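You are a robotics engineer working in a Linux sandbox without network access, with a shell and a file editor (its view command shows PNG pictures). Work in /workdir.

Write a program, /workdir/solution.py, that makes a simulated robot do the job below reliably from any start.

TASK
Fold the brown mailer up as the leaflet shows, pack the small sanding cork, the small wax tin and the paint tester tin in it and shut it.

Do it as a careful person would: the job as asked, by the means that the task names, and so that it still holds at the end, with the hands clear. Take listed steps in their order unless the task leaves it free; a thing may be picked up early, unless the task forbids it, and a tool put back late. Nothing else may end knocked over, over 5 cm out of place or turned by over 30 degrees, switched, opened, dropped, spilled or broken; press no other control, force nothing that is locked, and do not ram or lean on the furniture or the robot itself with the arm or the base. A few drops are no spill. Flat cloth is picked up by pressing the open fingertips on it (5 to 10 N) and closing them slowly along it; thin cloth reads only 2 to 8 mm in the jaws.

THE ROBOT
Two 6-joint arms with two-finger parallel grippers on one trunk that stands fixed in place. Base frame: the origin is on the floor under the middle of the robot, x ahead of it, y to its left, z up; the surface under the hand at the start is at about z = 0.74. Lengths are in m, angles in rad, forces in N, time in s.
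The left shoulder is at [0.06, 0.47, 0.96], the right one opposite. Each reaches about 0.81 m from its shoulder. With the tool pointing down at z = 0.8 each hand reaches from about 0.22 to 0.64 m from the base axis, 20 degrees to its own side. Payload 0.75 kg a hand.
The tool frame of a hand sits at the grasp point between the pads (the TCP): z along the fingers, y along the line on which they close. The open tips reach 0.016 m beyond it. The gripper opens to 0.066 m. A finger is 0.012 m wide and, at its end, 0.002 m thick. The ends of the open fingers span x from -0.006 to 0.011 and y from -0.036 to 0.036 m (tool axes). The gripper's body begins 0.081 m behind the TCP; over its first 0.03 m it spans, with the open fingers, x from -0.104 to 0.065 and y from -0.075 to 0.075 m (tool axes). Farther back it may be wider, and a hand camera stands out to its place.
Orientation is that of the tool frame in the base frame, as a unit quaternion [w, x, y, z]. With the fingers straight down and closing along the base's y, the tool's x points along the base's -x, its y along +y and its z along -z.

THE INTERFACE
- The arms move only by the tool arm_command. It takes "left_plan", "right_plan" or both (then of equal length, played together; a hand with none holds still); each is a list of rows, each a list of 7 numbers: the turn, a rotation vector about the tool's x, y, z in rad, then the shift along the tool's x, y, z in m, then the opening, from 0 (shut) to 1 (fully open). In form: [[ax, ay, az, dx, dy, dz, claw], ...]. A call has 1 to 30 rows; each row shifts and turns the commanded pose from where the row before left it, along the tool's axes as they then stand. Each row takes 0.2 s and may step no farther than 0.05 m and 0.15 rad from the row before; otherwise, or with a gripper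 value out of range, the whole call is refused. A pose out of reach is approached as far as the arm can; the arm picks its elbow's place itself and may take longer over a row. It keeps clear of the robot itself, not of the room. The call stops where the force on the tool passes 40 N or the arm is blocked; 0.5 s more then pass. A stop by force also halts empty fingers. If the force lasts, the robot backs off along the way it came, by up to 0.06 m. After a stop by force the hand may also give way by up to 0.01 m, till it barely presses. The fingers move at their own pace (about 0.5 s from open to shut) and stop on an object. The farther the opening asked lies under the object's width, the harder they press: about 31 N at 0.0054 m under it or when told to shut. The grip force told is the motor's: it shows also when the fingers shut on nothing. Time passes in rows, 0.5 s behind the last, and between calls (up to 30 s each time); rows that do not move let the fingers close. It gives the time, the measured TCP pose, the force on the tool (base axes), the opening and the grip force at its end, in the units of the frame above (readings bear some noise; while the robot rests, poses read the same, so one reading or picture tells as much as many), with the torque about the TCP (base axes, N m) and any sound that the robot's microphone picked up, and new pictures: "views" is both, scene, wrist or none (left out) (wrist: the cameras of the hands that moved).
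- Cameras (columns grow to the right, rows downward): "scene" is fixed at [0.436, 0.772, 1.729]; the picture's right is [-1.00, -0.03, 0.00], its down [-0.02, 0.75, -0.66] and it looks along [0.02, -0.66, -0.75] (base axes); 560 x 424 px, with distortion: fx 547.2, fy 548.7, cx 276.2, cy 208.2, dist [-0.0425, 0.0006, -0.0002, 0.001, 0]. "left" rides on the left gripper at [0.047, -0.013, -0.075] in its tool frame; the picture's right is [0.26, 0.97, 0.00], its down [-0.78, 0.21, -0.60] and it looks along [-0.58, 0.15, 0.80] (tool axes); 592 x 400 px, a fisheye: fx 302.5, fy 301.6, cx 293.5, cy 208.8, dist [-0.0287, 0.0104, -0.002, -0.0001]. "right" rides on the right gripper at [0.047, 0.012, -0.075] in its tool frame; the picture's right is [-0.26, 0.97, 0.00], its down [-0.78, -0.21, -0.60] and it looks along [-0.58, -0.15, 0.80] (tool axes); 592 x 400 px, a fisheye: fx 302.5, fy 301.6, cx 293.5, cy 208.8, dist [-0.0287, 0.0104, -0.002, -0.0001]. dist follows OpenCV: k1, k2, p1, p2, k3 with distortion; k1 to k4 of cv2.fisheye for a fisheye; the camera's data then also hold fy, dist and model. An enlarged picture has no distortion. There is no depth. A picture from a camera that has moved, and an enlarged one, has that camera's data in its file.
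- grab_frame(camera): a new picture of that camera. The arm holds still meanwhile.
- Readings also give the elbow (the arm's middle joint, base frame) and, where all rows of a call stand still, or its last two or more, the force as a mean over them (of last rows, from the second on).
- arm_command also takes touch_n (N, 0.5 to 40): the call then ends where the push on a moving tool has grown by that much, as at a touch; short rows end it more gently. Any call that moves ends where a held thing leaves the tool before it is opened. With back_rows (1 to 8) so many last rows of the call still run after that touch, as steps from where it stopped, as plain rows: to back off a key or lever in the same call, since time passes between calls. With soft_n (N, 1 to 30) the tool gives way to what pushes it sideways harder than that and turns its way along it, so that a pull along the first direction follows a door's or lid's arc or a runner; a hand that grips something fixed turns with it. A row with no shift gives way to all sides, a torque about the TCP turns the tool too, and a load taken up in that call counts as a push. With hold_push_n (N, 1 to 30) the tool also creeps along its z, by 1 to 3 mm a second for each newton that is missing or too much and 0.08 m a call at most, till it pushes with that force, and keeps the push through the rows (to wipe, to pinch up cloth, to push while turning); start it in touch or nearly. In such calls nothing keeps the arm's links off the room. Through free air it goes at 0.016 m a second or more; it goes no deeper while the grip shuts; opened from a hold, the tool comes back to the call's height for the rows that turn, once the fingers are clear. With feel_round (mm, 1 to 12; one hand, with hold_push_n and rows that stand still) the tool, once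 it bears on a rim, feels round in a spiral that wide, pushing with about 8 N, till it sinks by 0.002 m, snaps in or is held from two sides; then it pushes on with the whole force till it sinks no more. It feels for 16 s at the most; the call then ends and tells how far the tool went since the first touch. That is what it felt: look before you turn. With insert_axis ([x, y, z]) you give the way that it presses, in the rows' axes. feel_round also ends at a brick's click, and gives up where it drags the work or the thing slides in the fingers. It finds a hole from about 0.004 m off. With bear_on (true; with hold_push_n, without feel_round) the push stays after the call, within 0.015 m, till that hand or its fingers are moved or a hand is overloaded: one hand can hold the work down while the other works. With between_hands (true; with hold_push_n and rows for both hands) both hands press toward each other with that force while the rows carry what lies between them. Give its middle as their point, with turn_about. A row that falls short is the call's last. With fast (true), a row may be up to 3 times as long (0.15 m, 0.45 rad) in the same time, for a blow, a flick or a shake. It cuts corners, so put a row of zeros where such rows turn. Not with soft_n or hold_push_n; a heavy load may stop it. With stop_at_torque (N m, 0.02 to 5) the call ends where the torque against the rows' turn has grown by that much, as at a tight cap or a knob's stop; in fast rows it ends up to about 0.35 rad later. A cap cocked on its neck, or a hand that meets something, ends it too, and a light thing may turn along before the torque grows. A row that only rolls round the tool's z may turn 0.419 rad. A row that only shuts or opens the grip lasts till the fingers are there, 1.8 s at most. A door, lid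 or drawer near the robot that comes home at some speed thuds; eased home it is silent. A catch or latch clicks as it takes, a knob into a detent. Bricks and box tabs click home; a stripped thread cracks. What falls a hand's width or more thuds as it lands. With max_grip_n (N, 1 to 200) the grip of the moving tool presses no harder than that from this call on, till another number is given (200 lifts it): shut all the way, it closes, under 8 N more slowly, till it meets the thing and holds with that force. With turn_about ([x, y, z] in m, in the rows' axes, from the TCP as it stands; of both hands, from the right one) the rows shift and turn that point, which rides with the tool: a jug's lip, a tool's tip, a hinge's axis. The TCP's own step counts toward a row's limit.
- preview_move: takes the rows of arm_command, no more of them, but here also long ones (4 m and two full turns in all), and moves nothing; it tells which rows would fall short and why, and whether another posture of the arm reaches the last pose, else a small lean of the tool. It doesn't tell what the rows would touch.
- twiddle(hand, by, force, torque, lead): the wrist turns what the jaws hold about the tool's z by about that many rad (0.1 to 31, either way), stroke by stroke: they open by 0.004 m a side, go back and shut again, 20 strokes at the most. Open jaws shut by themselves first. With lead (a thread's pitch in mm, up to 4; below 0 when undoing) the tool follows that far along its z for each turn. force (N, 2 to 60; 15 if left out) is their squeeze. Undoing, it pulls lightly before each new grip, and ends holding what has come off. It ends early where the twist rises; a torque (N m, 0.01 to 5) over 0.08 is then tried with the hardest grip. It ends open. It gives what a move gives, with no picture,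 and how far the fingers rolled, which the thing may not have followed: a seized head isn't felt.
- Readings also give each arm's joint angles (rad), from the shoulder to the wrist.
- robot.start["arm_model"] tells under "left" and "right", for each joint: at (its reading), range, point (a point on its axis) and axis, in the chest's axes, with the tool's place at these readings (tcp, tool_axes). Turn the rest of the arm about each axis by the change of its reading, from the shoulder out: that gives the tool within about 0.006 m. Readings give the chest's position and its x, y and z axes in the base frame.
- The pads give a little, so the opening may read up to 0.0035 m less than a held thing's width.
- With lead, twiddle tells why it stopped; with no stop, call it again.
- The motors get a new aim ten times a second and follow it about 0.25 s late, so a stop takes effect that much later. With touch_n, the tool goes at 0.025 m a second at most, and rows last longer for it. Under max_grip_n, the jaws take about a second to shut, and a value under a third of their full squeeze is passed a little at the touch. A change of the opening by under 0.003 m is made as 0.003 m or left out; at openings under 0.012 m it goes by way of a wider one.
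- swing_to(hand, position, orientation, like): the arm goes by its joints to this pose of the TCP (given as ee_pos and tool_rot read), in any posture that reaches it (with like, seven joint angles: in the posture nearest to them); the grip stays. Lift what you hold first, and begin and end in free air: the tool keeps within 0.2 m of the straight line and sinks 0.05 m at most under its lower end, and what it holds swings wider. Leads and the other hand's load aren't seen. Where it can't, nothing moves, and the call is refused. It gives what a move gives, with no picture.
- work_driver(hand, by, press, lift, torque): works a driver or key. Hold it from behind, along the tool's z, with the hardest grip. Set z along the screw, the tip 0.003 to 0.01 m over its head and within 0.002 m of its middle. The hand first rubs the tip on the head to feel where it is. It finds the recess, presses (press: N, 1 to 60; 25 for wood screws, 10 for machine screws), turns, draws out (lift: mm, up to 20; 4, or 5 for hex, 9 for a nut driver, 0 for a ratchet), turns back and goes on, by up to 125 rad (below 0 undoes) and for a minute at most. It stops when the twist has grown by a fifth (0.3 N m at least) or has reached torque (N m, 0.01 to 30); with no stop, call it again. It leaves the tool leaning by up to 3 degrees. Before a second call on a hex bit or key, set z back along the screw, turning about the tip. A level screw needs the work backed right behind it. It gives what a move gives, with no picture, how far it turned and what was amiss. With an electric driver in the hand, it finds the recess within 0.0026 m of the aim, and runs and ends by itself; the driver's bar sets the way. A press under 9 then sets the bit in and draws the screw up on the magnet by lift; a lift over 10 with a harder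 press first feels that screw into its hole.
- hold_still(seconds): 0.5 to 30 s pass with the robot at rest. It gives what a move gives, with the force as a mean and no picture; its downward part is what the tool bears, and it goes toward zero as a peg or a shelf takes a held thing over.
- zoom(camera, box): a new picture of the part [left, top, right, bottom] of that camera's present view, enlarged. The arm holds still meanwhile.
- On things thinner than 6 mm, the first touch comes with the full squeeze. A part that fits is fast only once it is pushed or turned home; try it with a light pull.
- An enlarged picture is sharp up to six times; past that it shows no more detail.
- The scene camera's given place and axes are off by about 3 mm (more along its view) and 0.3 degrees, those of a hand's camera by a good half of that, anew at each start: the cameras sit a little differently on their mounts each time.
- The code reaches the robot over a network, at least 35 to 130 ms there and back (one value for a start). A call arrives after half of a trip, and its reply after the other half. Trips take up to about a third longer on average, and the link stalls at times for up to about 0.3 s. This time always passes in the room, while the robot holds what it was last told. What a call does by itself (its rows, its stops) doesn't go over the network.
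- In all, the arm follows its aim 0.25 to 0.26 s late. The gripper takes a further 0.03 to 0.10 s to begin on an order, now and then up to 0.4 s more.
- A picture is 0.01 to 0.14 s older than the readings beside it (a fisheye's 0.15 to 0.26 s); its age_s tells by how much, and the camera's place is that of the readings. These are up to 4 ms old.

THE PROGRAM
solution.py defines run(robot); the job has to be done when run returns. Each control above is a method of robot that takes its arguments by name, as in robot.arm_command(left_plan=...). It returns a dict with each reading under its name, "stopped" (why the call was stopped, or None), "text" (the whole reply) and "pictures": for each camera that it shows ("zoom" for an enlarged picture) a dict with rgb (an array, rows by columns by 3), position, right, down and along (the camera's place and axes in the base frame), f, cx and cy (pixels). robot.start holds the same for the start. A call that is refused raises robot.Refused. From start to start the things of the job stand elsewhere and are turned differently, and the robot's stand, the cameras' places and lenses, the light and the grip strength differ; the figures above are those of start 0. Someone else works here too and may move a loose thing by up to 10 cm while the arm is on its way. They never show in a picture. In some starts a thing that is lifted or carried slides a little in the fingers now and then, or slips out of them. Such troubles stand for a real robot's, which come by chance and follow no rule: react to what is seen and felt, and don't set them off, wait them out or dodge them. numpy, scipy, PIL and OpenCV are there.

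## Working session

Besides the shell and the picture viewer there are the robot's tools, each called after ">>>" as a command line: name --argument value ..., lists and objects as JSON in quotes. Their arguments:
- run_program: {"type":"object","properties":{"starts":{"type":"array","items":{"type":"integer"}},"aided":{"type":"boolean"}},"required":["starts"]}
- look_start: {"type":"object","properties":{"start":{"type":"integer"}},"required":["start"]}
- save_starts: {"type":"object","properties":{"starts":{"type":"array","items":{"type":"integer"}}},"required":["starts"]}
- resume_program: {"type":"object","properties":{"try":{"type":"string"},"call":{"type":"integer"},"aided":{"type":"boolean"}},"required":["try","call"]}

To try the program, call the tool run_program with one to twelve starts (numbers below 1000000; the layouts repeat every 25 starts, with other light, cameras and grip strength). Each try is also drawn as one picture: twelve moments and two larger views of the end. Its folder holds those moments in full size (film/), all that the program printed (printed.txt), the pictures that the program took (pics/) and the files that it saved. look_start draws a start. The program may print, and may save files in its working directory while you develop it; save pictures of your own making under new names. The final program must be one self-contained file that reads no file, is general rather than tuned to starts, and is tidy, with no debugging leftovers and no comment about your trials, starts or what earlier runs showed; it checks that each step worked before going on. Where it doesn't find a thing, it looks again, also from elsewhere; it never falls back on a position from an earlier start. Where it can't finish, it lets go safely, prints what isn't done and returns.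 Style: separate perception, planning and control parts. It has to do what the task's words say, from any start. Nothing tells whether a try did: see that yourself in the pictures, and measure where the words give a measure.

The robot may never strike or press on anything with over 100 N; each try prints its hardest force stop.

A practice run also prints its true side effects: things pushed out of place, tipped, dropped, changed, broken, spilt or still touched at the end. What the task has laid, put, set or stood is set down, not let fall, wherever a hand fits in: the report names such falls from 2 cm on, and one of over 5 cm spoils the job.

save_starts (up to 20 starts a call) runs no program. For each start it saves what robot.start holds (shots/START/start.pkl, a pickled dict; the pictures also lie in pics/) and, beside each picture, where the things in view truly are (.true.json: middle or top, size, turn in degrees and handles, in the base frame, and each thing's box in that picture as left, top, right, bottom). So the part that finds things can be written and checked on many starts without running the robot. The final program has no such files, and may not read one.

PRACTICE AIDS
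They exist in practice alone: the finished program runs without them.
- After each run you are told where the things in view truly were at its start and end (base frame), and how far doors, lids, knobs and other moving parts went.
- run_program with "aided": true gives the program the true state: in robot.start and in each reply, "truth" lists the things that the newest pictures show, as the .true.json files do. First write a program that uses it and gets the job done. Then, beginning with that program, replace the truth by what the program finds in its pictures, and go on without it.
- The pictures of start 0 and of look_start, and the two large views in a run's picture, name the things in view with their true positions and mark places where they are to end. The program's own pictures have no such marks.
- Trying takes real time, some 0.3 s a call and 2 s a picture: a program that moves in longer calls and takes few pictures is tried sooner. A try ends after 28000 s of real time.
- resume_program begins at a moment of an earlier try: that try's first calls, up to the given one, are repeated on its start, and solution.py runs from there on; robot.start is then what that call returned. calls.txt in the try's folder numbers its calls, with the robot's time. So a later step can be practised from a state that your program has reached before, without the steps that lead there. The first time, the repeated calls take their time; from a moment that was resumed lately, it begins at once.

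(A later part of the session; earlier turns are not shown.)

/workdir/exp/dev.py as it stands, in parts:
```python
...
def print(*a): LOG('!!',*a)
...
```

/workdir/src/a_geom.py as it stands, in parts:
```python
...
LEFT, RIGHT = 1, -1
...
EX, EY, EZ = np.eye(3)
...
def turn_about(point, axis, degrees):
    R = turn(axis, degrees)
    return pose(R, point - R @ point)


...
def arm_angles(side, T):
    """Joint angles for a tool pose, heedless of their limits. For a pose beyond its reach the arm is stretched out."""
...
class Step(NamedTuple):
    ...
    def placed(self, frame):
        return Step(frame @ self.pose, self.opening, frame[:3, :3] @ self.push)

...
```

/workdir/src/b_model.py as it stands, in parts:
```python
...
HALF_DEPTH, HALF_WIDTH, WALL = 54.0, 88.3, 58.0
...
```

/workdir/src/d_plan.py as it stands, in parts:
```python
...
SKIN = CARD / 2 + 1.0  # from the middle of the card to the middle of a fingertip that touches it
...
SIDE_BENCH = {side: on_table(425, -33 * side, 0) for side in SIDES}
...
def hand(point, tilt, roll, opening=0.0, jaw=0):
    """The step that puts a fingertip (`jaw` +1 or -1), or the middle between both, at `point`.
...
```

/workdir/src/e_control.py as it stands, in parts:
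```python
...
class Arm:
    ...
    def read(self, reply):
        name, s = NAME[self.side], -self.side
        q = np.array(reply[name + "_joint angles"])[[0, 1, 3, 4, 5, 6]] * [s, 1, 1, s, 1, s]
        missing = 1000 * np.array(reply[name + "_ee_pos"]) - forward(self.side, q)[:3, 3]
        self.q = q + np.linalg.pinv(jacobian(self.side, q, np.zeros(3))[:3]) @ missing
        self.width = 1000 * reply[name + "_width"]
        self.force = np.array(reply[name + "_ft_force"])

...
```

```bash
cd /workdir && cat src/f_job.py
```

```text
# ======================================================================================
# The job
# ======================================================================================


class Unfinished(Exception):
    """The job has to be given up."""


class Hands:
    """The hands at the table: how they move about the work, hold it, look at it and carry things."""

    def __init__(self, robot):
        self.rig = Rig(robot)
        self.calibrator = Calibrator(self.rig.calibration)
        self.mailer = None
        self.places = {}
        self.holds = {}  # for a hand that holds the mailer, the name of its hold

    def achieve(self, what, done, act, tries=4):
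        """Repeats an action until its aim is seen to be reached."""
        for _ in range(tries):
            if done():
                return
            try:
                act()
            except Trouble as trouble:
                print(f"While trying to {what}: {trouble}.")
                self.let_go()
                self.look(self.mailer.free_folds())
        if not done():
            raise Unfinished(what)

    # ---- moving; steps are given for the left hand in the mailer's frame

    def in_base(self, side, step):
        return step.mirrored(side).placed(self.mailer.frame)

    def now(self, side):
        arm = self.rig.arms[side]
        return Step(inverse(self.mailer.frame) @ arm.pose, arm.opening).mirrored(side)

    def thing_blocks(self, but=None):
        return [thing_block(thing, place) for thing, place in self.places.items() if thing != but]

    def blocks(self):
        return (mailer_blocks(self.mailer) if self.mailer else []) + self.thing_blocks()

    def do(self, side, steps, speed=12.0, free=False):
        self.rig.move(side, [self.in_base(side, step) for step in steps], speed, free)

    def travel(self, side, step):
        self.release(side)
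        self.rig.travel(side, self.in_base(side, step), self.blocks())

    def stand_aside(self, side):
        self.rig.travel(side, ASIDE.mirrored(side), self.blocks())

    def approach(self, side, step, distance=70.0):
        self.travel(side, backed_off(step, distance).moved(distance / 3 * EZ))
        self.do(side, [backed_off(step, distance / 2), step], 25, free=True)

    def withdraw(self, side, distance=70.0, opening=None):
        step = self.now(side)
        if opening is not None:
            step = step.opened(opening)
            self.do(side, [step])
        self.do(side, [backed_off(step, distance / 2), backed_off(step, distance).moved(distance / 3 * EZ)], 25, free=True)

    def press(self, side, step):
        """Sets the fingertips down and leaves them pushing. Returns how much higher than planned they rest."""
        self.approach(side, step.moved(10 * EZ))
        self.do(side, [step.moved(EZ), step.pushing(6 * unit(step.push))], 5)
        higher = self.now(side).lowest[2] - step.lowest[2]
        self.do(side, [step.moved(higher * EZ).pushing(step.push)])
        return higher

    # ---- holding

    def hold_down(self, side, hold):
        if self.holds.get(side) != hold.__name__:
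            self.release(*SIDES)
            self.press(side, hold())
            self.holds[side] = hold.__name__
            self.look()

    def hold_panel(self, side, name, grip, force, frame=None):
        """Grips a standing panel, takes the mailer to `frame` by it, and bears down on it."""
        if self.holds.get(side) != name:
            self.release(*SIDES)
            first, last = grip(self.mailer.folds_from(side))
            self.approach(side, first.opened(26))
            self.do(side, [first])
            self.holds[side] = name
            if frame is not None:
                self.mailer = self.mailer.at(frame)
            self.do(side, [last, last.pushing(-force * EZ)], 15)

    def release(self, *sides):
        holding = [side for side in sides if side in self.holds]
        for side in holding:
            self.lift_off(side)
        if holding:
            self.look()

    def lift_off(self, side):
        self.holds.pop(side, None)
        self.do(side, [self.now(side)])
        step = self.now(side).opened(max(self.rig.arms[side].opening, 26))
        self.do(side, [step, step.moved(6 * EZ)], 6)
        self.withdraw(side)

    def let_go(self):
        """Opens both hands and draws them back from wherever they are."""
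        self.holds = {}
        for side, arm in self.rig.arms.items():
            if self.mailer and self.now(side).lowest[2] < 190:
                try:
                    self.withdraw(side, 60, min(arm.width + 16, FULL_OPENING))
                except Trouble as trouble:
                    print(f"While letting go: {trouble}.")

    # ---- looking

    def views_from(self, lookout):
        """What the scene camera shows, and the cameras of the free hands from a lookout."""
        free = [side for side in SIDES if side not in self.holds]
        for side in free:
            self.rig.travel(side, lookout.mirrored(side), self.blocks())
        self.rig.wait(0.5)
        region = (apply(self.mailer.frame, [20, 0, 50]), 270) if self.mailer else (BENCH[:3, 3], 1000)
        return [self.rig.hand_view(side) for side in free] + [self.rig.scene_view(*region)]

    def view_from(self, side, step):
        self.rig.travel(side, step, self.blocks())
        self.rig.wait(0.5)
        return self.rig.hand_view(side)

    def find_blank(self):
        for lookout in LOOKOUTS:
            frame = find_blank(self.views_from(lookout))
            if frame is not None:
                self.mailer = Mailer(frame)
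                return
        raise Unfinished("find the mailer")

    def calibrate(self, extra_height):
        """Learns from views of the flat blank where the joints and the cameras truly are."""
        views = self.views_from(LOOKOUTS[0])
        for side in SIDES:
            self.stand_aside(-side)
            views += [self.view_from(side, step) for step in calibration_views(side, self.mailer.frame, extra_height)]
        self.rig.calibrate(self.calibrator.refined(views, self.mailer.frame))
        self.look()

    def look(self, hoped=None, *feared):
        """Measures the mailer anew. Each case that is given tells how the folds that were worked on may stand."""
        cases = [self.mailer.folded(folds) for folds in (hoped or {}, *feared)]
        self.mailer = cases[-1]
        for lookout in LOOKOUTS:
            seen = fit_mailer(self.views_from(lookout), cases, list(hoped or {}))
            if seen is not None:
                self.mailer = seen
                return
        raise Unfinished("make out the mailer")

    def seek(self, things, side):
        """Finds things anew: first from where the hand on `side` stands, then from all over the table."""
        stations = [(side, self.rig.arms[side].goal)] + search_views(self.places.get(things[0], BENCH)[:3, 3], self.blocks())
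        missing, hints = list(things), []
        while missing:
            if not stations:
                raise Unfinished("find the " + " and the ".join(thing.name for thing in missing))
            side, step = stations.pop(0)
            self.stand_aside(-side)
            view = self.view_from(side, step)
            for thing in tuple(missing):
                place, sure = find_thing(thing, view)
                if sure:
                    self.places[thing] = place
                    missing.remove(thing)
                elif place is not None and sum(is_near(place, hint, 30, 360) for hint in hints) < 2 and len(hints) < 12:
                    hints.append(place)
                    stations = close_view(place[:3, 3], self.blocks()) + stations

    # ---- carrying

    def carry(self, thing, side, plan):
        """Takes a thing along the steps (base frame) that `plan` makes for its place. Returns the last, with the jaws eased."""
        rig, arm = self.rig, self.rig.arms[side]

        def hover():
            steps = plan(self.places[thing])
            if steps is None:
                raise Trouble(f"there is no way to carry the {thing.name} from where it lies")
            rig.travel(side, hovering(steps[0]), self.blocks())
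            return steps

        for _ in range(3):
            aimed_at = self.places[thing]
            hover()
            self.seek([thing], side)
            if is_near(self.places[thing], aimed_at, 15, 360):
                break
        grip, *way, end = hover()
        rig.move(side, [grip.opened(FULL_OPENING)], 20, free=True)
        rig.move(side, [grip, grip])
        if abs(arm.width - thing.width) > 7:
            raise Trouble(f"the jaws missed the {thing.name}")
        try:
            rig.move(side, way + [end.moved(12 * EZ)], 22, carrying=True)
        except Trouble:
            if arm.width > thing.width / 2:
                rig.move(side, [arm.goal.resting_at(way[-1].lowest[2]), grip.resting_at(way[-1].lowest[2]), grip], carrying=True)
            raise
        rig.move(side, [end], 6)
        rig.move(side, [end.opened(thing.width + 8)])
        return arm.goal


class Job(Hands):
    def run(self):
        for stage in (self.survey, self.make_room, self.fold_walls, self.fold_ears, self.fold_sides, self.pack_things, self.shut):
            stage()
        print("The mailer is folded, packed and shut.")

    def survey(self):
        self.find_blank()
        self.calibrate(50)
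        self.seek(THINGS, LEFT)

    def make_room(self):
        for thing in sorted(THINGS, key=lambda thing: -self.places[thing][1, 3]):
            self.achieve(f"set the {thing.name} aside", lambda: not in_the_way(self.places[thing]), lambda: self.set_aside(thing), 6)
        self.bring_to(NEAR_BENCH)
        self.calibrate(0)

    def fold_walls(self):
        for end in (BACK, FRONT):
            self.fold(WALL_AT[end], 72, lambda: self.stand_wall_up(end))
            self.bring_to(BENCH)

    def fold_ears(self):
        for side in (RIGHT, LEFT):
            self.bring_to(BENCH)
            self.fold_flaps(side, [(EAR_AT[end], side) for end in (BACK, FRONT)], flap_hold, 80)

    def fold_sides(self):
        for side in (LEFT, RIGHT):
            self.achieve(f"lock the {NAME[side]} side", lambda: side in self.mailer.locked, lambda: self.lock_side(side), 5)

    def pack_things(self):
        for thing in THINGS:
            self.achieve(f"pack the {thing.name}", lambda: in_the_box(self.places[thing], self.mailer), lambda: self.pack(thing), 6)

    def shut(self):
        self.fold("lid", 84, self.shut_lid)

    def fold(self, name, least, act, tries=4):
        self.achieve(f"fold the {label(name)}", lambda: self.mailer.folds[name] >= least, act, tries)

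    # ---- making room

    def set_aside(self, thing):
        """Parks a thing beside the work; one that lies too far off for that is first brought nearer."""
        blocks = self.thing_blocks(but=thing)
        for side, spots in ((LEFT, PARKING), (LEFT, HANDOVER), (RIGHT, HANDOVER)):
            spots = [spot for spot in spots if not any(is_near(spot, frame, 95, 360) for frame, _ in blocks)]
            if transfer(thing, self.places[thing], side, spots, blocks):
                self.stand_aside(-side)
                spots = bare_spots(self.view_from(side, looking_down(side, np.mean(spots, axis=0)[:3, 3])), spots)
                if transfer(thing, self.places[thing], side, spots, blocks):
                    break
        end = self.carry(thing, side, lambda place: transfer(thing, place, side, spots, blocks))
        self.rig.move(side, [backed_off(end, 30), hovering(end)], 20, free=True)
        self.places[thing] = on_table(*apply(end.pose, TIP)[:2], 0)
        self.seek([thing], side)

    def bring_to(self, target):
        move = self.drag if self.mailer.folds["front"] < 45 else self.shift
        self.achieve("bring the mailer into place", lambda: is_near(self.mailer.frame, target), lambda: move(target), 8)

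    def drag(self, target):
        self.release(*SIDES)
        paths, frame = drag(self.mailer, target)
        self.stand_aside(RIGHT if LEFT in paths else LEFT)
        for side, path in paths.items():
            higher = self.press(side, path[0].placed(inverse(self.mailer.frame)).mirrored(side))
            path[:] = [step.moved(higher * EZ).pushing(step.push) for step in path]
        self.rig.follow(paths, 10)
        self.mailer = self.mailer.at(frame)
        self.holds = dict.fromkeys(paths, "drag")
        self.release(*SIDES)

    def shift(self, target):
        self.release(*SIDES)
        self.hold_panel(LEFT if self.mailer.frame[1, 3] > -30 else RIGHT, "front wall", front_hold, 0, target)
        self.release(*SIDES)

    # ---- folding

    def nip(self, side, u, edge_v, radius, top):
        """Lifts a flap off the table by its cut edge, far enough for the crease to keep some of it."""
        level = self.press(side, at_edge(np.array([u, edge_v + 5, 0])).pushing(-EZ))
        start = np.array([u, edge_v + 1, level])
        butting = at_edge(start)
        self.do(side, [butting.pushing(push) for push in ([0, -2.5, -1], [0, -3, -8], [0, -NIP_FORCE, -6])], 1.5)
        start += (self.now(side).pose - butting.pose)[:3, 3] * [0, 1, 1]
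        self.do(side, nip_arc(start, radius, top), 14)
        self.do(side, [self.now(side).moved([0, 15, 10])])
        self.withdraw(side)

    def nip_ear(self, end):
        self.hold_down(LEFT, floor_hold)
        self.nip(RIGHT, end * 78, EAR_END_V, 49, 36)
        self.look({(EAR_AT[end], RIGHT): 11})

    def raise_wall(self, end):
        ear, top = (EAR_AT[end], RIGHT), 80 if end == BACK else 58
        self.fold(ear, 6, lambda: self.nip_ear(end), 6)
        self.hold_down(LEFT, floor_hold)
        start, *wedge = under_ear(end)
        self.approach(RIGHT, start)
        self.do(RIGHT, wedge, 8)
        self.do(RIGHT, wall_raised(end, np.linspace(0, top, 5)))
        self.do(RIGHT, wall_raised(end, [0.7 * top, kept(top)]))
        self.withdraw(RIGHT, opening=32)
        self.look({WALL_AT[end]: kept(top), ear: 24})

    def stand_wall_up(self, end):
        """Bends a wall far over by one of its ears, so that it springs back to about upright."""
        wall, ear = WALL_AT[end], (EAR_AT[end], RIGHT)
        self.fold(wall, 17, lambda: self.raise_wall(end))
        self.release(*SIDES)
        grip = wall_gripped(end, self.mailer.folds[wall], self.mailer.folds[ear])
        self.approach(RIGHT, grip.opened(36))
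        self.do(RIGHT, [grip])
        over, back = wall_overbent(end, self.mailer)
        self.rig.move(RIGHT, over)
        self.rig.wait(10)
        self.rig.move(RIGHT, back)
        self.mailer = self.mailer.at(BENCH)
        self.withdraw(RIGHT, 80, 36)
        self.look({wall: 81, ear: 0})

    def turn_flap(self, side, name, hold, top, seconds):
        self.hold_down(-side, hold)
        folds, flap = self.mailer.folds_from(side), as_left(name, side)
        steps, rest = flap_turned(folds, flap, folds[flap], top), kept(top, seconds)
        self.approach(side, steps[0].opened(24))
        self.do(side, steps[:1])
        self.do(side, steps)
        self.rig.wait(seconds)
        self.do(side, flap_turned(folds, flap, rest, top)[::-2])
        self.withdraw(side, 60, 24)
        self.look({name: rest})

    def crimp_flap(self, side, name, hold):
        self.fold(name, 55, lambda: self.turn_flap(side, name, hold, 122, 6))
        self.hold_down(-side, hold)
        start, *sweep = crimp(self.mailer.folds_from(side), as_left(name, side))
        self.approach(side, start, 40)
        self.do(side, sweep[:5])
        self.do(side, sweep[5:])
        self.rig.wait(0.8)
        self.do(side, [step.pushing([0, 0, 0]) for step in sweep[-2::-1]] + [start])
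        self.withdraw(side, 45)
        self.look({name: 90})

    def fold_flaps(self, side, names, hold, least):
        for name in names:
            self.fold(name, 55, lambda: self.turn_flap(side, name, hold, 122, 6))
        for name in names:
            self.fold(name, least, lambda: self.crimp_flap(side, name, hold))

    def hold_for_side(self, side):
        if self.holds.get(-side) != "front wall":
            self.hold_panel(-side, "front wall", front_hold, 16, SIDE_BENCH[side])
            self.look({"front": 90})

    def nip_side(self, side):
        self.hold_for_side(side)
        self.nip(side, -10, INNER_END_V, 58, 46)
        self.look({("top", side): 6, ("inner", side): 6})

    def raise_side(self, side):
        self.achieve(f"lift the {NAME[side]} side", lambda: side_lift(self.mailer, side) > 6, lambda: self.nip_side(side), 6)
        self.hold_for_side(side)
        start, *steps = side_raised()
        self.approach(side, start)
        self.do(side, steps[:3], 8)
        self.do(side, steps[3:])
        self.rig.wait(4)
        self.do(side, steps[9:4:-1])
        self.withdraw(side)
        self.look({("outer", side): 46, ("top", side): 25, ("inner", side): 10})

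    def roll_side(self, side):
        """Rolls a side over the ears and rubs its tabs into their slots."""
        self.fold(("outer", side), 28, lambda: self.raise_side(side))
        if self.mailer.locked:
            self.hold_for_side(side)
        else:
            self.hold_panel(-side, "back ear", back_ear_hold, 7)
            self.look({"back": 87})
        strokes, hold, clicks = side_rolled(), self.now(-side), self.rig.clicks
        self.travel(side, strokes[0][0].moved([0, 25, 5]))
        for stroke in strokes:
            self.do(side, stroke)
        # The side cannot sink while the back wall leans either way, so that is eased to and fro.
        for stroke, back in zip([side_gathered()] + [side_rubbed()] * 8, (85, 85, 85, 82, 88, 80, 86, 78, 90)):
            if not self.mailer.locked:
                self.do(-side, [hold.placed(PANELS["back"].turned(back - self.mailer.folds["back"]))])
            self.do(side, stroke, 2)
            self.do(side, side_eased())
            if self.rig.clicks > clicks:
                break
        self.do(side, side_released(), 15, free=True)
        self.withdraw(side)
        self.lift_off(-side)

    def lock_side(self, side):
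        """A side counts as locked if it stays rolled, and its tabs were heard or have been pressed down firmly."""
        clicks, forces = self.rig.clicks, [14, 18, 22]
        cases = [{(name, side): folds[name] for name in SPRUNG} for folds in (ROLLED, SPRUNG)]
        if not self.mailer.is_rolled(side):
            self.roll_side(side)
            self.look(*cases)
        while forces and self.rig.clicks == clicks and self.mailer.is_rolled(side):
            self.press(side, rim_hold(forces.pop(0)))
            self.lift_off(side)
            self.look(*cases)
        if self.mailer.is_rolled(side):
            self.mailer = Mailer(self.mailer.frame, self.mailer.folds, (*self.mailer.locked, side))

    # ---- packing and shutting

    def pack(self, thing):
        self.release(*SIDES)
        self.bring_to(PACKING_BENCH)
        self.stand_aside(RIGHT)
        frame, blocks = self.mailer.frame, self.thing_blocks(but=thing) + mailer_blocks(self.mailer)
        if not grasps(thing, self.places[thing], LEFT, [(BERTHS[thing].tilt, 0)], blocks):
            self.set_aside(thing)
        end = self.carry(thing, LEFT, lambda place: stowing(thing, place, frame, blocks))
        step = pushed_out(end.placed(inverse(frame)), BERTHS[thing])
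        self.do(LEFT, [step], 4)
        self.do(LEFT, [backed_off(step, 40), backed_off(step, 85)], 15, free=True)
        self.places[thing] = shifted(frame, CARD * EZ)
        self.seek([thing], LEFT)
        self.look()

    def shut_lid(self):
        for side in (RIGHT, LEFT):
            self.fold_flaps(side, [("wing", side)], rim_hold, 86)
        self.fold("tuck", 42, lambda: self.turn_flap(LEFT, "tuck", rim_hold, 95, 10))
        self.hold_down(RIGHT, rim_hold)
        start, *steps = lid_tucked(self.mailer.folds["lid"], self.mailer.folds["tuck"])
        self.travel(LEFT, start.moved([30, 40, 25]))
        self.do(LEFT, [start.moved([10, 0, 8])], free=True)
        self.do(LEFT, [start] + steps, 6)
        self.do(LEFT, [lid_pressed(angle) for angle in (80, 85, 90)] + [lid_pressed(90).pushing(-8 * EZ)] * 2, 4)
        self.rig.wait(10)
        self.do(LEFT, [lid_pressed(angle) for angle in (85, 75, 60)], 5)
        self.withdraw(LEFT)
        self.mailer = self.mailer.folded({"lid": 90, "tuck": 90})
        self.lift_off(RIGHT)
        self.holds = {}
        self.rig.wait(5)
        self.look({"lid": 90, "tuck": 90})


def run(robot):
    job = Job(robot)
    try:
        job.run()
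    except (Unfinished, Trouble, robot.Refused) as reason:
        job.let_go()
        print(f"The job is not done: I could not {reason}." if isinstance(reason, Unfinished) else f"The job is not done: {reason}.")
```

```bash
cd /workdir && cat exp/dev.py exp/full.py exp/sidelib.py exp/s2.py; cat /tmp/l1.py; cat tools/rec.py tools/p6.py tools/ed.py
```

```text
# ---- development helpers (never in the final program)
import pickle,os,time
T0=time.time()
np.set_printoptions(precision=1,suppress=True,linewidth=200)
class Spy:
    def __init__(s,robot,n0=0): s.r=robot; s.start=robot.start; s.Refused=robot.Refused; s.n=n0; s.last=robot.start; s.th={}; s.t=0; s._t(robot.start)
    def _t(s,r):
        s.t=int(r.get('t') or s.t)
        for t in r.get('truth',[]): s.th[t['name'].replace('brown mailer ','')]=dict(t,n=s.n)
    def __getattr__(s,k):
        def f(**kw):
            s.n+=1; r=getattr(s.r,k)(**kw); s.last=r; s._t(r)
            ex={a:b for a,b in r.items() if a not in('text','t','truth','pictures','stops so far') and not a.startswith(('stopped ','left_','right_','chest','left joints','right joints')) and b}
            if ex: LOG('  call',s.n,str(ex)[:190])
            return r
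        return f
    def ang(s,*names):
        return ' '.join(f"{n}={s.th[n]['now']:.0f}{'' if s.th[n]['n']==s.n else '?'}" for n in (names or [k for k,v in s.th.items() if abs(v.get('now',0))>1]) if n in s.th)
    def box(s):
        if 'brown mailer' not in s.th: return ''
        t=s.th['brown mailer']; b=np.r_[np.array(t['centre'])*1000,t['yaw'],t['tilt']]
        if abs(b-s.__dict__.get('_b',0)).max()<1.5: return ''
        s._b=b; return 'box %d %d %d yaw %d tilt %d'%tuple(b)
def LOG(*a):
    with open('log.txt','a') as f: f.write(' '.join(map(str,a))+'\n')
TN={'front':'front wall','back':'back wall','lid':'lid','tuck':'tuck flap'}
for _s in SIDES:
    for _a,_b in (('front ear',)*2,('back ear',)*2,('outer','outer wall'),('top','wall top'),('inner','inner wall'),('wing','lid wing')): TN[_a,_s]=NAME[_s]+' '+_b
def short(n): return n if isinstance(n,str) else ''.join(w[0] for w in n[0].split())+'LR'[n[1]<0]
def true_mailer(R):
    if 'brown mailer' not in R.th: return Mailer(BENCH)
    t=R.th['brown mailer']; return Mailer(on_table(t['centre'][0]*1000,t['centre'][1]*1000,t['yaw']+90),{k:R.th[v]['now'] for k,v in TN.items() if v in R.th})
def changes(R):
    old=R.__dict__.setdefault('_a',{}); o=[]
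    for k,v in TN.items():
        if v in R.th and abs(R.th[v]['now']-old.get(k,0))>1: old[k]=R.th[v]['now']; o.append(f'{short(k)}={old[k]:.0f}')
    return ' '.join(o)+' '+R.box()
class _P(pickle.Pickler):
    def persistent_id(s,o):
        if isinstance(o,Spy): return 'robot'
        if isinstance(o,type) and globals().get(o.__name__) is o and o.__module__==Rig.__module__: return o.__name__
def save(job,name):
    R=job.rig.robot
    with open(f'ck_{name}.pkl','wb') as f: _P(f).dump((R.n,R.th,job))
    pass
def restore(robot):
    import base64,io
    R=Spy(robot)
    class U(pickle.Unpickler):
        def persistent_load(s,p): return R if p=='robot' else globals()[p]
    R.n,th,job=U(io.BytesIO(base64.b64decode(CK))).load(); R.th=th|R.th
    return job
SG=np.array([100,600,400,30,150,30.])
THN={CORK:'small sanding cork',WAX:'small wax tin',PAINT:'paint tester tin'}
G={}
def true_place(R,th):
    t=R.th.get(THN[th])
    return t and shifted(on_table(t['centre'][0]*1000,t['centre'][1]*1000,t['yaw']-90),EZ*(t['foot_top_z'][0]*1000-740))
def record(kind,views,**k):
    R=G['R']; V=[]
    for v in views: V.append({x:(y if x!='rgb' else cv2.imencode('.png',y)[1].tobytes()) for x,y in v.__dict__.items() if x in('rgb','arms','side','q','focal','centre','model','dist','frame','white')})
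    m=true_mailer(R); j=G['job']; c=j.rig.calibration
    pickle.dump(dict(k,kind=kind,views=V,frame=m.frame,folds=m.folds,th=R.th,n=R.n,prior=j.mailer and (j.mailer.frame,j.mailer.folds),holds=j.holds,places={t.name:p for t,p in j.places.items()},cal=({s:tuple(l) for s,l in c.arms.items()},c.scene)),open(f'rec_{R.n:04d}_{kind}.pkl','wb'))
def watch():
    o=dict(globals())
    def fb(views):
        r=o['find_blank'](views); record('blank',views); LOG('    blank',None if r is None else place_of(r),place_of(true_mailer(G['R']).frame)); return r
    def fm(views,m,loose):
        r=o['fit_mailer'](views,m,loose); R=G['R']; record('fit',views,loose=loose,got=r and (r.frame,r.folds)); t=true_mailer(R)
        if r is None: LOG('    ??',R.n,'fit None',changes(R)); return r
        d=place_of(r.frame)-place_of(t.frame)-G.setdefault('gauge',0); fresh=lambda k:R.th.get(TN[k],{}).get('n',0)>=R.n-2
        bad=[f'{short(k)} {r.folds[k]:.0f}/{t.folds[k]:.0f}' for k in TN if fresh(k) and abs(r.folds[k]-t.folds[k])>4]
        if not R.th: LOG('    saw',R.n,place_of(r.frame).round(),*[f'{short(k)}={r.folds[k]:.0f}' for k in TN if abs(r.folds[k]-G.setdefault('f',{}).get(k,0))>3 or k in loose]); G['f']=r.folds
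        elif bad or abs(d).max()>2.5: LOG('    ??',R.n,'fit',d,*bad); G['gauge']+=d*[1,1,0]
        return r
    def ft(th,view):
        r,sure=o['find_thing'](th,view); record('thing',[view]); t=true_place(G['R'],th)
        if not sure or t is None or abs((place_of(r)-place_of(t)-G.get('gauge',0))[:2]).max()>7: LOG('    ?',G['R'].n,th.name,sure,None if r is None else place_of(r).round(),None if t is None else place_of(t).round())
        return r,sure
    def bs(view,spots): r=o['bare_spots'](view,spots); record('bare',[view],spots=spots); return r
    ref=Calibrator.refined
    def rf(s,views,frame):
        record('cal',views); r=ref(s,views,frame); LOG('    cal',len(views),len(s.sightings),*[(a.offsets*1000).round() for a in r.arms.values()]); return r
    Calibrator.refined=rf
    globals().update(find_blank=fb,fit_mailer=fm,find_thing=ft,bare_spots=bs)
def _hook():
    follow=Rig.follow
    def f(s,paths,*a,**k):
        try: follow(s,paths,*a,**k)
        finally:
            for side,steps in paths.items():
                R=s.robot; A=s.arms[side]; F=G['job'].mailer.frame; Q=F[:3,:3].T*np.array([[1],[side],[1]]); ch=changes(R)
                if ch.strip() or np.linalg.norm(A.miss)>4: LOG('   ',R.n,NAME[side][0],(Q@(apply(steps[-1].pose,TIP)-F[:3,3])).round().astype(int),'m',(Q@A.miss).round().astype(int),'f',(Q@(A.push+np.linalg.lstsq(jacobian(side,A.q)[:3].T/SG[:,None],A.servo.STIFFNESS*(A.servo.aim-A.q)/SG,rcond=None)[0])).round().astype(int),'w%.0f'%A.width,ch)
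    Rig.follow=f
    def wrap(name,ck):
        g=getattr(Job,name)
        def h(s,*a,**k):
            R=s.rig.robot
            if ck=='stage': s.stage=name
            if ck: save(s,'%04d'%R.n)
            LOG('#',R.n,name,*[getattr(x,'__name__',getattr(x,'name',x)) for x in a if not isinstance(x,np.ndarray)],'| t',R.t,'real',int(time.time()-T0),changes(R))
            return g(s,*a,**k)
        setattr(Job,name,h)
    for n in STAGES: wrap(n,'stage')
    for n in 'set_aside drag shift nip_ear raise_wall stand_wall_up turn_flap crimp_flap nip_side raise_side lock_side pack shut_lid'.split(): wrap(n,True)
    for n in ('let_go',): wrap(n,False)
    seek=Job.seek
    def sk(s,things,side):
        seek(s,things,side); R=s.rig.robot
        for th in things:
            t=R.th.get(THN[th])
            if t: LOG('    seen',th.name,np.array(t['centre'])*1000,t['yaw'],t['tilt'],'in box',apply(inverse(true_mailer(R).frame),np.array(t['centre'])*1000).round() if s.stage=='pack_things' else '')
    Job.seek=sk
STAGES='survey make_room fold_walls fold_ears fold_sides pack_things shut'.split()
_hook()
def print(*a): LOG('!!',*a)
def dev_run(robot,until=None,before=None):
    import traceback
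    if 'CK' in globals(): job=restore(robot)
    else: job=Job(Spy(robot)); job.stage='survey'; job.rig.scene.rgb=np.broadcast_to(np.zeros((),bool),job.rig.scene.rgb.shape[:2]+(0,))
    G.update(job=job,R=job.rig.robot)
    try:
        if before: before(job)
        for st in STAGES[STAGES.index(job.stage):]:
            getattr(job,st)()
            if st==until: break
        LOG('DONE',G['R'].n,G['R'].t,'real',int(time.time()-T0),changes(G['R'])); save(job,'%04d'%G['R'].n)
    except Exception: LOG('FAILED',G['R'].n,traceback.format_exc()[-700:])
def run(robot):
    watch(); dev_run(robot); job=G['job']
    if job.stage=='shut' and job.mailer.folds['lid']>40:
        job.let_go()
        for h in (50,85):
            F=job.mailer.frame; V=[]
            for side in SIDES:
                job.travel(side,aimed(np.array([-25,200,h]),np.array([-25,85,55]),0)); job.rig.wait(.5); V.append(job.rig.hand_view(side))
            record('low',V)
def info(j,side,tag):
    R=j.rig.robot; t=true_mailer(R); f=t.folds; names=['front','back']+[(n,side) for n in('front ear','back ear','outer','top','inner')]
    o,a,b=np.cumsum([f[n] for n in names[4:]]); A=j.rig.arms[side]
    LOG('  >',tag,R.n,*[f"{short(n)}={f[n]:.1f}{'' if R.th[TN[n]]['n']==R.n else '?'}" for n in names],'tab v%.1f z%.1f'%(88.3+57.25*cosd(o)+6.8*cosd(a)+58.35*cosd(b),1.35+57.25*sind(o)+6.8*sind(a)+58.35*sind(b)),'w%.1f'%A.width,'ff',R.last.get(NAME[side]+'_finger_force'))
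def info(j,side,tag):
    R=j.rig.robot; t=true_mailer(R); f=t.folds; names=['front','back']+[(n,side) for n in('front ear','back ear','outer','top','inner')]
    o,a,b=np.cumsum([f[n] for n in names[4:]]); A=j.rig.arms[side]
    LOG('  >',tag,R.n,*[f"{short(n)}={f[n]:.1f}{'' if R.th[TN[n]]['n']==R.n else '?'}" for n in names],'tab v%.1f z%.1f'%(88.3+57.25*cosd(o)+6.8*cosd(a)+58.35*cosd(b),1.35+57.25*sind(o)+6.8*sind(a)+58.35*sind(b)),'w%.1f'%A.width,'ff',R.last.get(NAME[side]+'_finger_force'))
def run(robot):
    watch(); j=restore(robot); G.update(job=j,R=j.rig.robot); side=LEFT; R=j.rig.robot
    f=j.mailer.folds_from(-side); ear='back ear',LEFT
    j.do(side,[side_pinched(10,9.5)]); info(j,side,'start')
    for a in (87,84,81):
        j.do(-side,[flap_held(f|{'back':a},ear,f[ear]).pushing(-0*EZ)]*2); info(j,side,('back',a))
    easing,rubbing=tabs_seated()
    for i in range(3):
        j.do(side,easing); info(j,side,'eased')
        if j.rig.clicks: break
        j.do(side,rubbing,2); info(j,side,'rubbed')
exec(open('/workdir/tools/clear.py').read())
for side in SIDES:
  for dx in (-12,12):
    F=shifted(SIDE_BENCH[side],dx*EX)
    base={'front':84,'back':87}|{(n,s):91 for s in SIDES for n in ('front ear','back ear')}
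    S=[s for k in side_rolled() for s in k]; S=[S[0].moved([0,25,5])]+S
    H=(back_ear_hold if side==LEFT else front_hold)(Mailer(F,base).folds)[1].mirrored(-side).placed(F)
    for nm_,seq in (('fresh',[(50,31,10),(50,31,10),(74,33,10),(90,50,14),(90,72,17),(90,85,20),(90,92,30)]),('sprung',[(52,41,72),(52,41,72),(52,41,72),(68,41,72),(85,41,72),(90,42,72),(90,55,76)])):
        check(nm_,[(Mailer(F,base|{(n,side):a for n,a in zip(SPRUNG,f)}),{side:s.mirrored(side).placed(F),-side:H}) for s,f in zip(S,seq)],5,skip=('back_earR','front'))
import pickle,glob,sys,numpy as np,cv2
def load_src(upto='f'):
    g={}
    for f in sorted(glob.glob('/workdir/src/*.py')):
        if f.split('/')[-1][0]<=upto: exec(compile(open(f).read(),f,'exec'),g)
    return g
WH={}
def load(g,path):
    r=pickle.load(open(path,'rb')); V=[]
    for d in r['views']:
        v=g['View'].__new__(g['View']); v.__dict__.update(d); v.rgb=cv2.imdecode(np.frombuffer(d['rgb'],np.uint8),1); V.append(v)
    import os
    d=os.path.dirname(path)
    if not hasattr(V[0],'white'):
        if r['kind']=='blank': WH[d]={v.side:g['table_colour'](v.rgb) for v in V}
        if d not in WH: load(g,glob.glob(d+'/rec_*blank.pkl')[0])
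        for v in V: v.white=WH[d][v.side]
    r['views']=V; r['path']=path; return r
def montage(ims,cols,w=592,h=400,out='/workdir/view/a.png'):
    ims=[cv2.resize(np.ascontiguousarray(i if i.ndim==3 else np.dstack([i]*3)),(w,h),interpolation=cv2.INTER_AREA) for i in ims]
    while len(ims)%cols: ims.append(np.zeros_like(ims[0]))
    cv2.imwrite(out,np.vstack([np.hstack(ims[i:i+cols]) for i in range(0,len(ims),cols)])[...,::-1])
def overlay(g,v,mailer,camera=None,base=None):
    im=(v.rgb if base is None else base).copy(); e=g['Edges'](v,v.frame if camera is None else camera,mailer.placements()[None]); f=e.find(2.5)[1]
    for p,ok in zip(e.pixels,f): cv2.circle(im,(int(p[0]*4+.5),int(p[1]*4+.5)),4,(0,160,255) if ok else (255,0,0),-1,cv2.LINE_AA,2)
    return im
# evaluate fit_mailer on recordings: p6.py RUNPREFIX...
import sys,time,os; sys.path.insert(0,'/workdir/tools')
from rec import *
from multiprocessing import Pool
g=load_src(); globals().update(g)
np.set_printoptions(precision=1,suppress=True,linewidth=200)
def short(n): return n if isinstance(n,str) else ''.join(w[0] for w in n[0].split())+'LR'[n[1]<0]
def get(p):
    r=load(g,p); f='/tmp/cal_'+p.split('/')[-2]+'.pkl'
    if '/057' in p:
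        a,sc=pickle.load(open(f,'rb')); cal=Calibration({s:Linkage(*a[s]) for s in SIDES},sc)
        for v in r['views']: v.frame=cal.camera(v.side,v.q)
        r['views']=[v for v in r['views'] if v.side not in r['holds']]
    return r
def one(p):
    r=get(p); t=time.time(); m=fit_mailer(r['views'],Mailer(*r['prior']),r['loose']); t=time.time()-t
    if m is None: return p,None,None,t
    e=place_of(m.frame)-place_of(r['frame']); e[2]=wrap(e[2])
    return p,e,{k:(m.folds[k],r['folds'][k],k in r['loose']) for k in PANELS},t
if __name__=='__main__':
  ALL={}
  for d in sorted(sum([glob.glob('/workdir/runs/'+a+'*') for a in sys.argv[1:]],[])):
    with Pool(2) as P: R=P.map(one,sorted(glob.glob(d+'/rec_*fit.pkl')))
    E=np.array([e for _,e,_,_ in R if e is not None]); mid=np.median(E,0)
    print('==',d[-12:],len(R),'gauge',mid,'sd',E.std(0),'%.1fs'%np.mean([r[3] for r in R]))
    for p,e,f,t in R:
        if e is None: print('  ',p[-12:-8],'NONE'); continue
        for k,(a,b,l) in f.items(): ALL.setdefault(short(k),[]).append(a-b)
        bad=' '.join(f'{short(k)}{"*"*l}={a:.0f}({b:.0f})' for k,(a,b,l) in f.items() if abs(a-b)>(3 if k in('front','back','lid') else 5))
        if bad or (abs(e-mid)>[2,2,1.2]).any(): print('  ',p[-12:-8],e-mid,bad)
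  print(*[f'{k}:{np.median(v):.1f}/{np.percentile(np.abs(v),90):.1f}' for k,v in ALL.items()])
def sub(f,*pairs):
    f='/workdir/'+f; s=open(f).read()
    for a,b in zip(pairs[::2],pairs[1::2]):
        assert s.count(a)==1,(f,a,s.count(a)); s=s.replace(a,b)
    open(f,'w').write(s)
```

```bash
cd /workdir && grep -n "def astride" -A45 old/src_059/d_plan.py; cat tools/clear.py; cat tools/dry.py; ls tools exp; ls runs | tail -20
```

```text
310:def astride(place, tilt, opening, jaw):
311-    """The jaws on either side of a side wall, with the inner (+1) or outer (-1) fingertip at `place` (v, z)."""
312-    point = np.array([-18.0, *place])
313-    return hand(point, tilt, -90, opening, jaw).placed(turn_about(point, EY, -7))
314-
315-
316-def side_pinched(height, opening):
317-    return astride((HALF_WIDTH + SKIN, height), 0, opening, -1)
318-
319-
320-def side_rolled():
321-    """The inner jaw tips the inner wall into the box; then the jaws go down wide and gather the side at its foot."""
322-    tipping = [astride(on_inner(*folds), 12, WIDE, 1)
323-               for folds in ((40, 15, 5), (65, 25, 10), (88, 40, 20), (88, 62, 28), (86, 72, 40))]
324-    closing = [astride(on_inner(88, 72, 40), 12, w, 1) for w in (50, 40)]
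325-    sinking = [astride((HALF_WIDTH + SKIN + 1, z), tilt, w, -1)
326-               for z, tilt, w in ((48, 10, 29), (42, 6, 26), (34, 2, 26), (24, 0, 30), (18, 0, 33), (10, 0, 35))]
327-    return tipping + closing + sinking + [side_pinched(10, w) for w in (29, 23, 17, 9.5)]
328-
329-
330-def tabs_seated():
331-    """The jaws ease off and rise, close lightly, and rub the inner wall down till its tabs drop into their slots."""
332-    low, high = side_pinched(10, 9.5), side_pinched(15, 9.5)
333-    return [low.opened(14), high.opened(14), high.opened(14)], [high] * 4 + [side_pinched(2, 9.5)]
334-
335-
336-def side_released():
337-    return [side_pinched(15, 10).opened(22), astride((85, 76), 14, 0, 1).opened(22)]
338-
339-
340-# ---- lid
341-
342-
343-def lid_led(lid, tuck, reach=30.0):
344-    """One fingertip on the outside of the lid and one on that of the tuck flap, `reach` from their crease."""
345-    mailer = Mailer(None, {"back": 90, "lid": lid, "tuck": tuck})
346-    on_lid = apply(mailer.placement("lid"), [TUCK_U - 20, 0, -0.5])
347-    on_tuck = apply(mailer.placement("tuck"), [TUCK_U + reach, 0, -0.5])
348-    lean = np.interp(lid, [0, 60], [62, 9])
349-    y = unit(on_lid - on_tuck)
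350-    z = cosd(lean) * np.cross(EY, y) - sind(lean) * EY
351-    R = np.stack([np.cross(y, z), y, z], 1)
352-    return Step(pose(R, (on_lid + on_tuck) / 2 - R @ (TIP + 5 * EX)), np.linalg.norm(on_lid - on_tuck))
353-
354-
355-def lid_pressed(lid, opening=0.0):
# offline clearance checker
import glob
exec(''.join(open(f).read() for f in sorted(glob.glob('/workdir/src/*.py'))))
from scipy.spatial import ConvexHull
import itertools
np.set_printoptions(precision=1,suppress=True,linewidth=200)
class Hull:
    def __init__(s,pts,d=6):
        pts=np.array(pts,float); h=ConvexHull(pts); s.eq=np.unique(np.round(h.equations,5),axis=0); P=[pts]
        for t in h.simplices:
            for a,b in ((0,1),(1,2),(0,2)):
                a,b=pts[t[a]],pts[t[b]]; P.append(np.linspace(a,b,int(np.linalg.norm(a-b)/d)+2))
        P=np.vstack(P); _,i=np.unique(np.round(P/(d*.6)),axis=0,return_index=True); s.P=np.vstack([pts,P[i]]); s.c=pts.mean(0); s.r=np.linalg.norm(pts-s.c,axis=1).max(); s.pts=pts; s.tri=h.simplices
    def sd(s,P): return (P@s.eq[:,:3].T+s.eq[:,3]).max(1)
def box(x,y,z): return list(itertools.product(x,y,z))
_sec=[(16,(-2.5,8.5),(0,2)),(2.5,(-7,11),(.3,7)),(-32,(-21,18),(4,22.3)),(-55,(-28,28),(6.5,26)),(-77,(-28,28),(6.5,26))]
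FING={j:[Hull(box(a[1],np.array(a[2])*j,[a[0]])+box(b[1],np.array(b[2])*j,[b[0]]),4) for a,b in zip(_sec,_sec[1:])] for j in (1,-1)}
BODY={s:dict(rail=Hull(box((-19,19),(-75,75),(-100,-77))),body=Hull(box((-30,30),(-33,33),(-225,-100)),10),d405=Hull(box((-115,-65),(-25,25),(-140,-96))),brk=Hull(box((-70,-19),(-10,10),(-125,-100))),cam=Hull(box((40,65),(-12.5*s-14,-12.5*s+14),(-92,-70))+box([19],(-8,8),(-100,-85)))) for s in SIDES}
FORE=Hull(box((-28,28),(-28,28),(-300,0)),14)
PH={n:Hull([(*p,z) for p in P.polygon for z in (0,CARD)],4) for n,P in PANELS.items()}
PLAT=Hull(box((0,180),(-600,600),(790,833)),15)
def hand_parts(side,step):
    T=step.pose; o=[(('tip' if i==0 else 'fing')+'+-'[j<0],h,T@pose(p=(0,j*step.opening/2,0))) for j in (1,-1) for i,h in enumerate(FING[j])]
    o+=[(n,h,T) for n,h in BODY[side].items()]
    q=solve_arm(side,T)
    if q is not None: o.append(('fore',FORE,pose(_rz(q[0])@_ry(q[1]+q[2]),apply(T,[0,0,-200]))))
    return o
def nm(n): return n if isinstance(n,str) else n[0].replace(' ','_')+'LR'[n[1]<0]
def card_parts(m): return [(nm(n),PH[n],m.frame@m.placement(n)) for n in PANELS]
def dist(A,B,lim):
    out={}
    for na,ha,Ta in A:
        for nb,hb,Tb in B:
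            T=inverse(Tb)@Ta
            if hb.sd(apply(T,ha.c)[None])[0]-ha.r>lim: continue
            d=hb.sd(apply(T,ha.P)).min()
            if d>lim: continue
            d2=ha.sd(apply(inverse(T),hb.P)).min(); d=min(d,d2) if min(d,d2)<0 else max(d,d2)
            if d<lim: out[na,nb]=min(d,out.get((na,nb),99))
    return out
def check(title,frames,lim=8,skip=(),quiet=False):
    "frames: list of (mailer,{side:step in base frame})"
    worst={}; Q={s:[] for s in SIDES}
    def put(k,d,i):
        if d<worst.get(k,(99,))[0]: worst[k]=(d,i)
    for i,(m,st) in enumerate(frames):
        C=card_parts(m); H={s:hand_parts(s,t) for s,t in st.items()}
        for s in H:
            L='LR'[s<0]; q=solve_arm(s,st[s].pose)
            if q is None: put((L,'UNREACH'),-99,i)
            else: Q[s].append(np.r_[np.linalg.norm(apply(st[s].pose,[0,0,-200])-shoulder(s)),np.degrees(q[3:])])
            for (a,b),d in dist(H[s],C,lim).items():
                if not (a.startswith('tip') and b in skip): put((L+a,b),d,i)
            for (a,b),d in dist(H[s],[('plat',PLAT,np.eye(4))],25).items(): put((L+a,b),d-15,i)
            for n,h,T in H[s]:
                z=apply(T,h.pts)[:,2].min()-TABLE_Z
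                if z<lim and not n.startswith('tip'): put((L+n,'table'),z,i)
        if len(H)==2:
            for (a,b),d in dist(H[LEFT],H[RIGHT],lim+10).items(): put(('L'+a,'R'+b),d-10,i)
    if not quiet:
        print('##',title,*[f"| {'LR'[s<0]} reach {np.max(q,0)[0]:.0f} q345 {np.min(q,0)[1:].round()}..{np.max(q,0)[1:].round()}" for s,q in Q.items() if q])
        print('   ',', '.join(f'{a}/{b} {d:.0f}@{i}' for (a,b),(d,i) in sorted(worst.items(),key=lambda t:t[1])[:12]))
    return worst,Q
# kinematic dry run of the whole job: python3 tools/dry.py [full] starts...
import os; os.environ['OMP_NUM_THREADS']='1'; os.environ['OPENBLAS_NUM_THREADS']='1'
import sys,pickle,json,time,traceback
exec(open('/workdir/tools/clear.py').read())
THN={CORK:'small sanding cork',WAX:'small wax tin',PAINT:'paint tester tin'}
def truth(n):
    T={}
    for c in ('left','right','scene'):
        for t in json.load(open(f'/workdir/shots/{n}/pics/000_{c}.true.json'))['things']: T[t['name']]=t
    t=T['brown mailer']; M=on_table(t['centre'][0]*1000,t['centre'][1]*1000,t['yaw']+90)
    P={k:on_table(T[v]['centre'][0]*1000,T[v]['centre'][1]*1000,T[v]['yaw']-90) if v in T else on_table(450,150,0) for k,v in THN.items()}
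    return M,P
class Stop(Exception): pass
class Fake:
    Refused=ValueError
    def __init__(s,n): s.start=pickle.load(open(f'/workdir/shots/{n}/start.pkl','rb'))
class Calibrator:
    def __init__(s,c): s.c=c
    def refined(s,v,f): S['cal'].append(len(v)); return s.c
def _play(self,paths,free,carrying):
    j=S['job']; who=[f.name for f in traceback.extract_stack() if f.filename=='<string>' and f.name not in('<lambda>','achieve','fold','run','do','move','follow')]
    S['t']+=.5+.2*len(list(paths.values())[0])
    for side,steps in paths.items():
        a=self.arms[side]
        for st in steps:
            q0=a.q; a.command_for(st); a.q=a.servo.aim; a.width=st.opening
            if a.q[4]<.22 or abs(a.q-q0).max()>.45 or solve_arm(side,st.pose,.04) is None: S['warn'].add(f"{'/'.join(who[-3:])}:{'LR'[side<0]}"+(' q5' if a.q[4]<.22 else ' jump' if abs(a.q-q0).max()>.45 else ' limit'))
            for th,p in S['P'].items():
                if st.opening<th.width and th not in S['held'] and np.linalg.norm(apply(st.pose,TIP)-p[:3,3])<14: S['held'][th]=(side,inverse(st.pose)@p)
                if S['held'].get(th,(0,))[0]==side:
                    if st.opening>th.width: del S['held'][th]; S['log'].append(f"{th.name[0]}{'LR'[side<0]}{np.degrees(np.arccos(-st.pose[2,2])):.0f}>{p[:2,3].round().astype(int)}")
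                    else: S['P'][th]=st.pose@S['held'][th][1]; a.width=th.width
        if S['full'] and j.mailer: S['frames'].append(('/'.join(who[-3:]),j.mailer,side,steps,self.arms[-side].goal,dict(S['P'])))
    if who[-1]=='drag': S['log'].append(f'drag{len(paths)}')
    if 'lock_side' in who[-2:]: self.clicks+=.3
Rig._play=_play; Rig.wait=lambda s,t:S.__setitem__('t',S['t']+t+.5); Rig.hand_view=Rig.scene_view=lambda *a:S.__setitem__('pics',S['pics']+1)
find_blank=lambda v:S['M']; fit_mailer=lambda v,m,l:m; find_thing=lambda t,*a:(S['P'][t],True)
bare_spots=lambda v,spots:[s for s in spots if all(np.linalg.norm(s[:3,3]-p[:3,3])>75 for p in S['P'].values())]
def dry(n,full):
    global S
    M,P=truth(n); S=dict(M=M,P=P,held={},t=0,pics=0,log=[],warn=set(),cal=[],full=full,frames=[]); t0=time.time()
    j=S['job']=Job(Fake(n))
    if not full:
        def stop(*a): raise Stop
        j.stand_wall_up=stop
    try: j.run()
    except Stop: pass
    except (Unfinished,Trouble) as e: print('FAIL',repr(e))
    print(n,'t%d'%S['t'],'pics',S['pics'],'cpu%d'%(time.time()-t0),S['cal'],*S['log'],*sorted(S['warn']),flush=True)
    return S
if __name__=='__main__':
    for n in sys.argv[1:]:
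        if n!='full': dry(int(n),'full' in sys.argv)
exp:
base0.py
cal0.pkl
dev.py
full.py
s1.py
s2.py
sidelib.py
x.py

tools:
c1.py
c2.py
c3.py
c4.py
c5.py
c6.py
cal0.py
cal1.py
cam.py
clear.py
d1.py
dry.py
dryclear.py
ed.py
fit0.py
grid.py
grip0.py
jm.py
kp.py
kp2.py
mont.py
opt.py
p1.py
p2.py
p3.py
p4.py
p5.py
p6.py
p7.py
p8.py
p9.py
plat.py
plot.py
q1.py
reach.py
rec.py
rect0.py
s1.py
s10.py
s11.py
s12.py
s13.py
s14.py
s2.py
s3.py
s4.py
s5.py
s6.py
s7.py
s8.py
s9.py
t1.py
top.py
truthgeo.py
057_start122
057_start123
058_start100
058_start104
058_start108
058_start111
058_start117
058_start123
059_start100
059_start104
059_start109
059_start111
059_start117
059_start121
060_start117
061_start117
062_start117
063_start117
064_start117
065_start117
```

```bash
cd /workdir && cat > /tmp/l2.py <<'E'
exec(open('/workdir/tools/clear.py').read())
for lean in (-7,-2,3):
 for yaw in (0,8,15):
  print('lean',lean,'yaw',yaw,end=' ')
  for out,z,tilt,op in ((83,38,12,62),(83,38,25,62),(83,38,32,64),(43,39,32,64),(15,40,32,62),(4,43,27,43),(0,10,0,35)):
    point=np.array([-18,HALF_WIDTH+SKIN+1+out,z]); st=hand(point,tilt,-90,op,-1).placed(turn_about(point,EY,lean)).placed(turn_about(point,EZ,yaw))
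    q=arm_angles(LEFT,st.placed(SIDE_BENCH[LEFT]).pose)
    print(np.degrees(q[3:]).round().astype(int),end=' ')
  print()
E
python3 /tmp/l2.py; for s in 100 104 109 111 117 121; do grep ' cal ' runs/059_start$s/log.txt | tail -1; done
```

```text
lean -7 yaw 0 [ -6  38 140] [-32  28 168] [ -52   27 -171] [-46  27 179] [-42  28 172] [-28  30 157] [  7  58 123] 
lean -7 yaw 8 [ -3  38 129] [-27  25 155] [-51  22 180] [-43  22 168] [-37  23 160] [-22  27 144] [  7  60 115] 
lean -7 yaw 15 [  0  38 120] [-21  22 142] [-48  17 170] [-37  18 155] [-29  19 146] [-15  24 130] [  7  62 108] 
lean -2 yaw 0 [-11  44 144] [-33  35 167] [-48  34 183] [-44  34 175] [-41  34 169] [-30  37 158] [  2  63 127] 
lean -2 yaw 8 [ -9  43 135] [-31  31 157] [-49  28 177] [-44  28 167] [-39  29 160] [-27  33 147] [  2  64 119] 
lean -2 yaw 15 [ -7  43 126] [-27  28 148] [-48  23 169] [-41  24 158] [-36  24 150] [-23  29 137] [  2  65 112] 
lean 3 yaw 0 [-14  51 147] [-33  42 166] [-46  40 179] [-44  40 172] [-41  40 167] [-32  43 158] [ -2  69 130] 
lean 3 yaw 8 [-13  49 138] [-33  37 158] [-48  34 174] [-44  34 166] [-41  35 160] [-31  38 149] [ -3  69 123] 
lean 3 yaw 15 [-12  47 131] [-32  34 151] [-49  29 168] [-43  29 159] [-40  30 152] [-28  34 141] [ -3  69 116] 
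    cal 13 26 [  1.  -4.  -4. -72. -10.   7.] [ -0.   1.   2.   8.  16. -29.]
    cal 13 26 [ -1.   3.   9.  30.   4. -87.] [  1.   0.   3. -40.  61. -32.]
    cal 13 26 [ 0. -7.  8.  0. 32. -2.] [  2.  -1.   4. -72.  31.   6.]
    cal 13 25 [ -2.  -7.   6. 123.  -0.  18.] [  0.   5.  -2.   4. -33.  54.]
    cal 13 26 [ -1.  -2.   2.  48. -37. -52.] [ -1.   3.   5.  35.  20. -46.]
    cal 13 25 [ -1.  -7.  11.  43. -47. -10.] [ 0.  1.  3. -0. 28.  0.]
```

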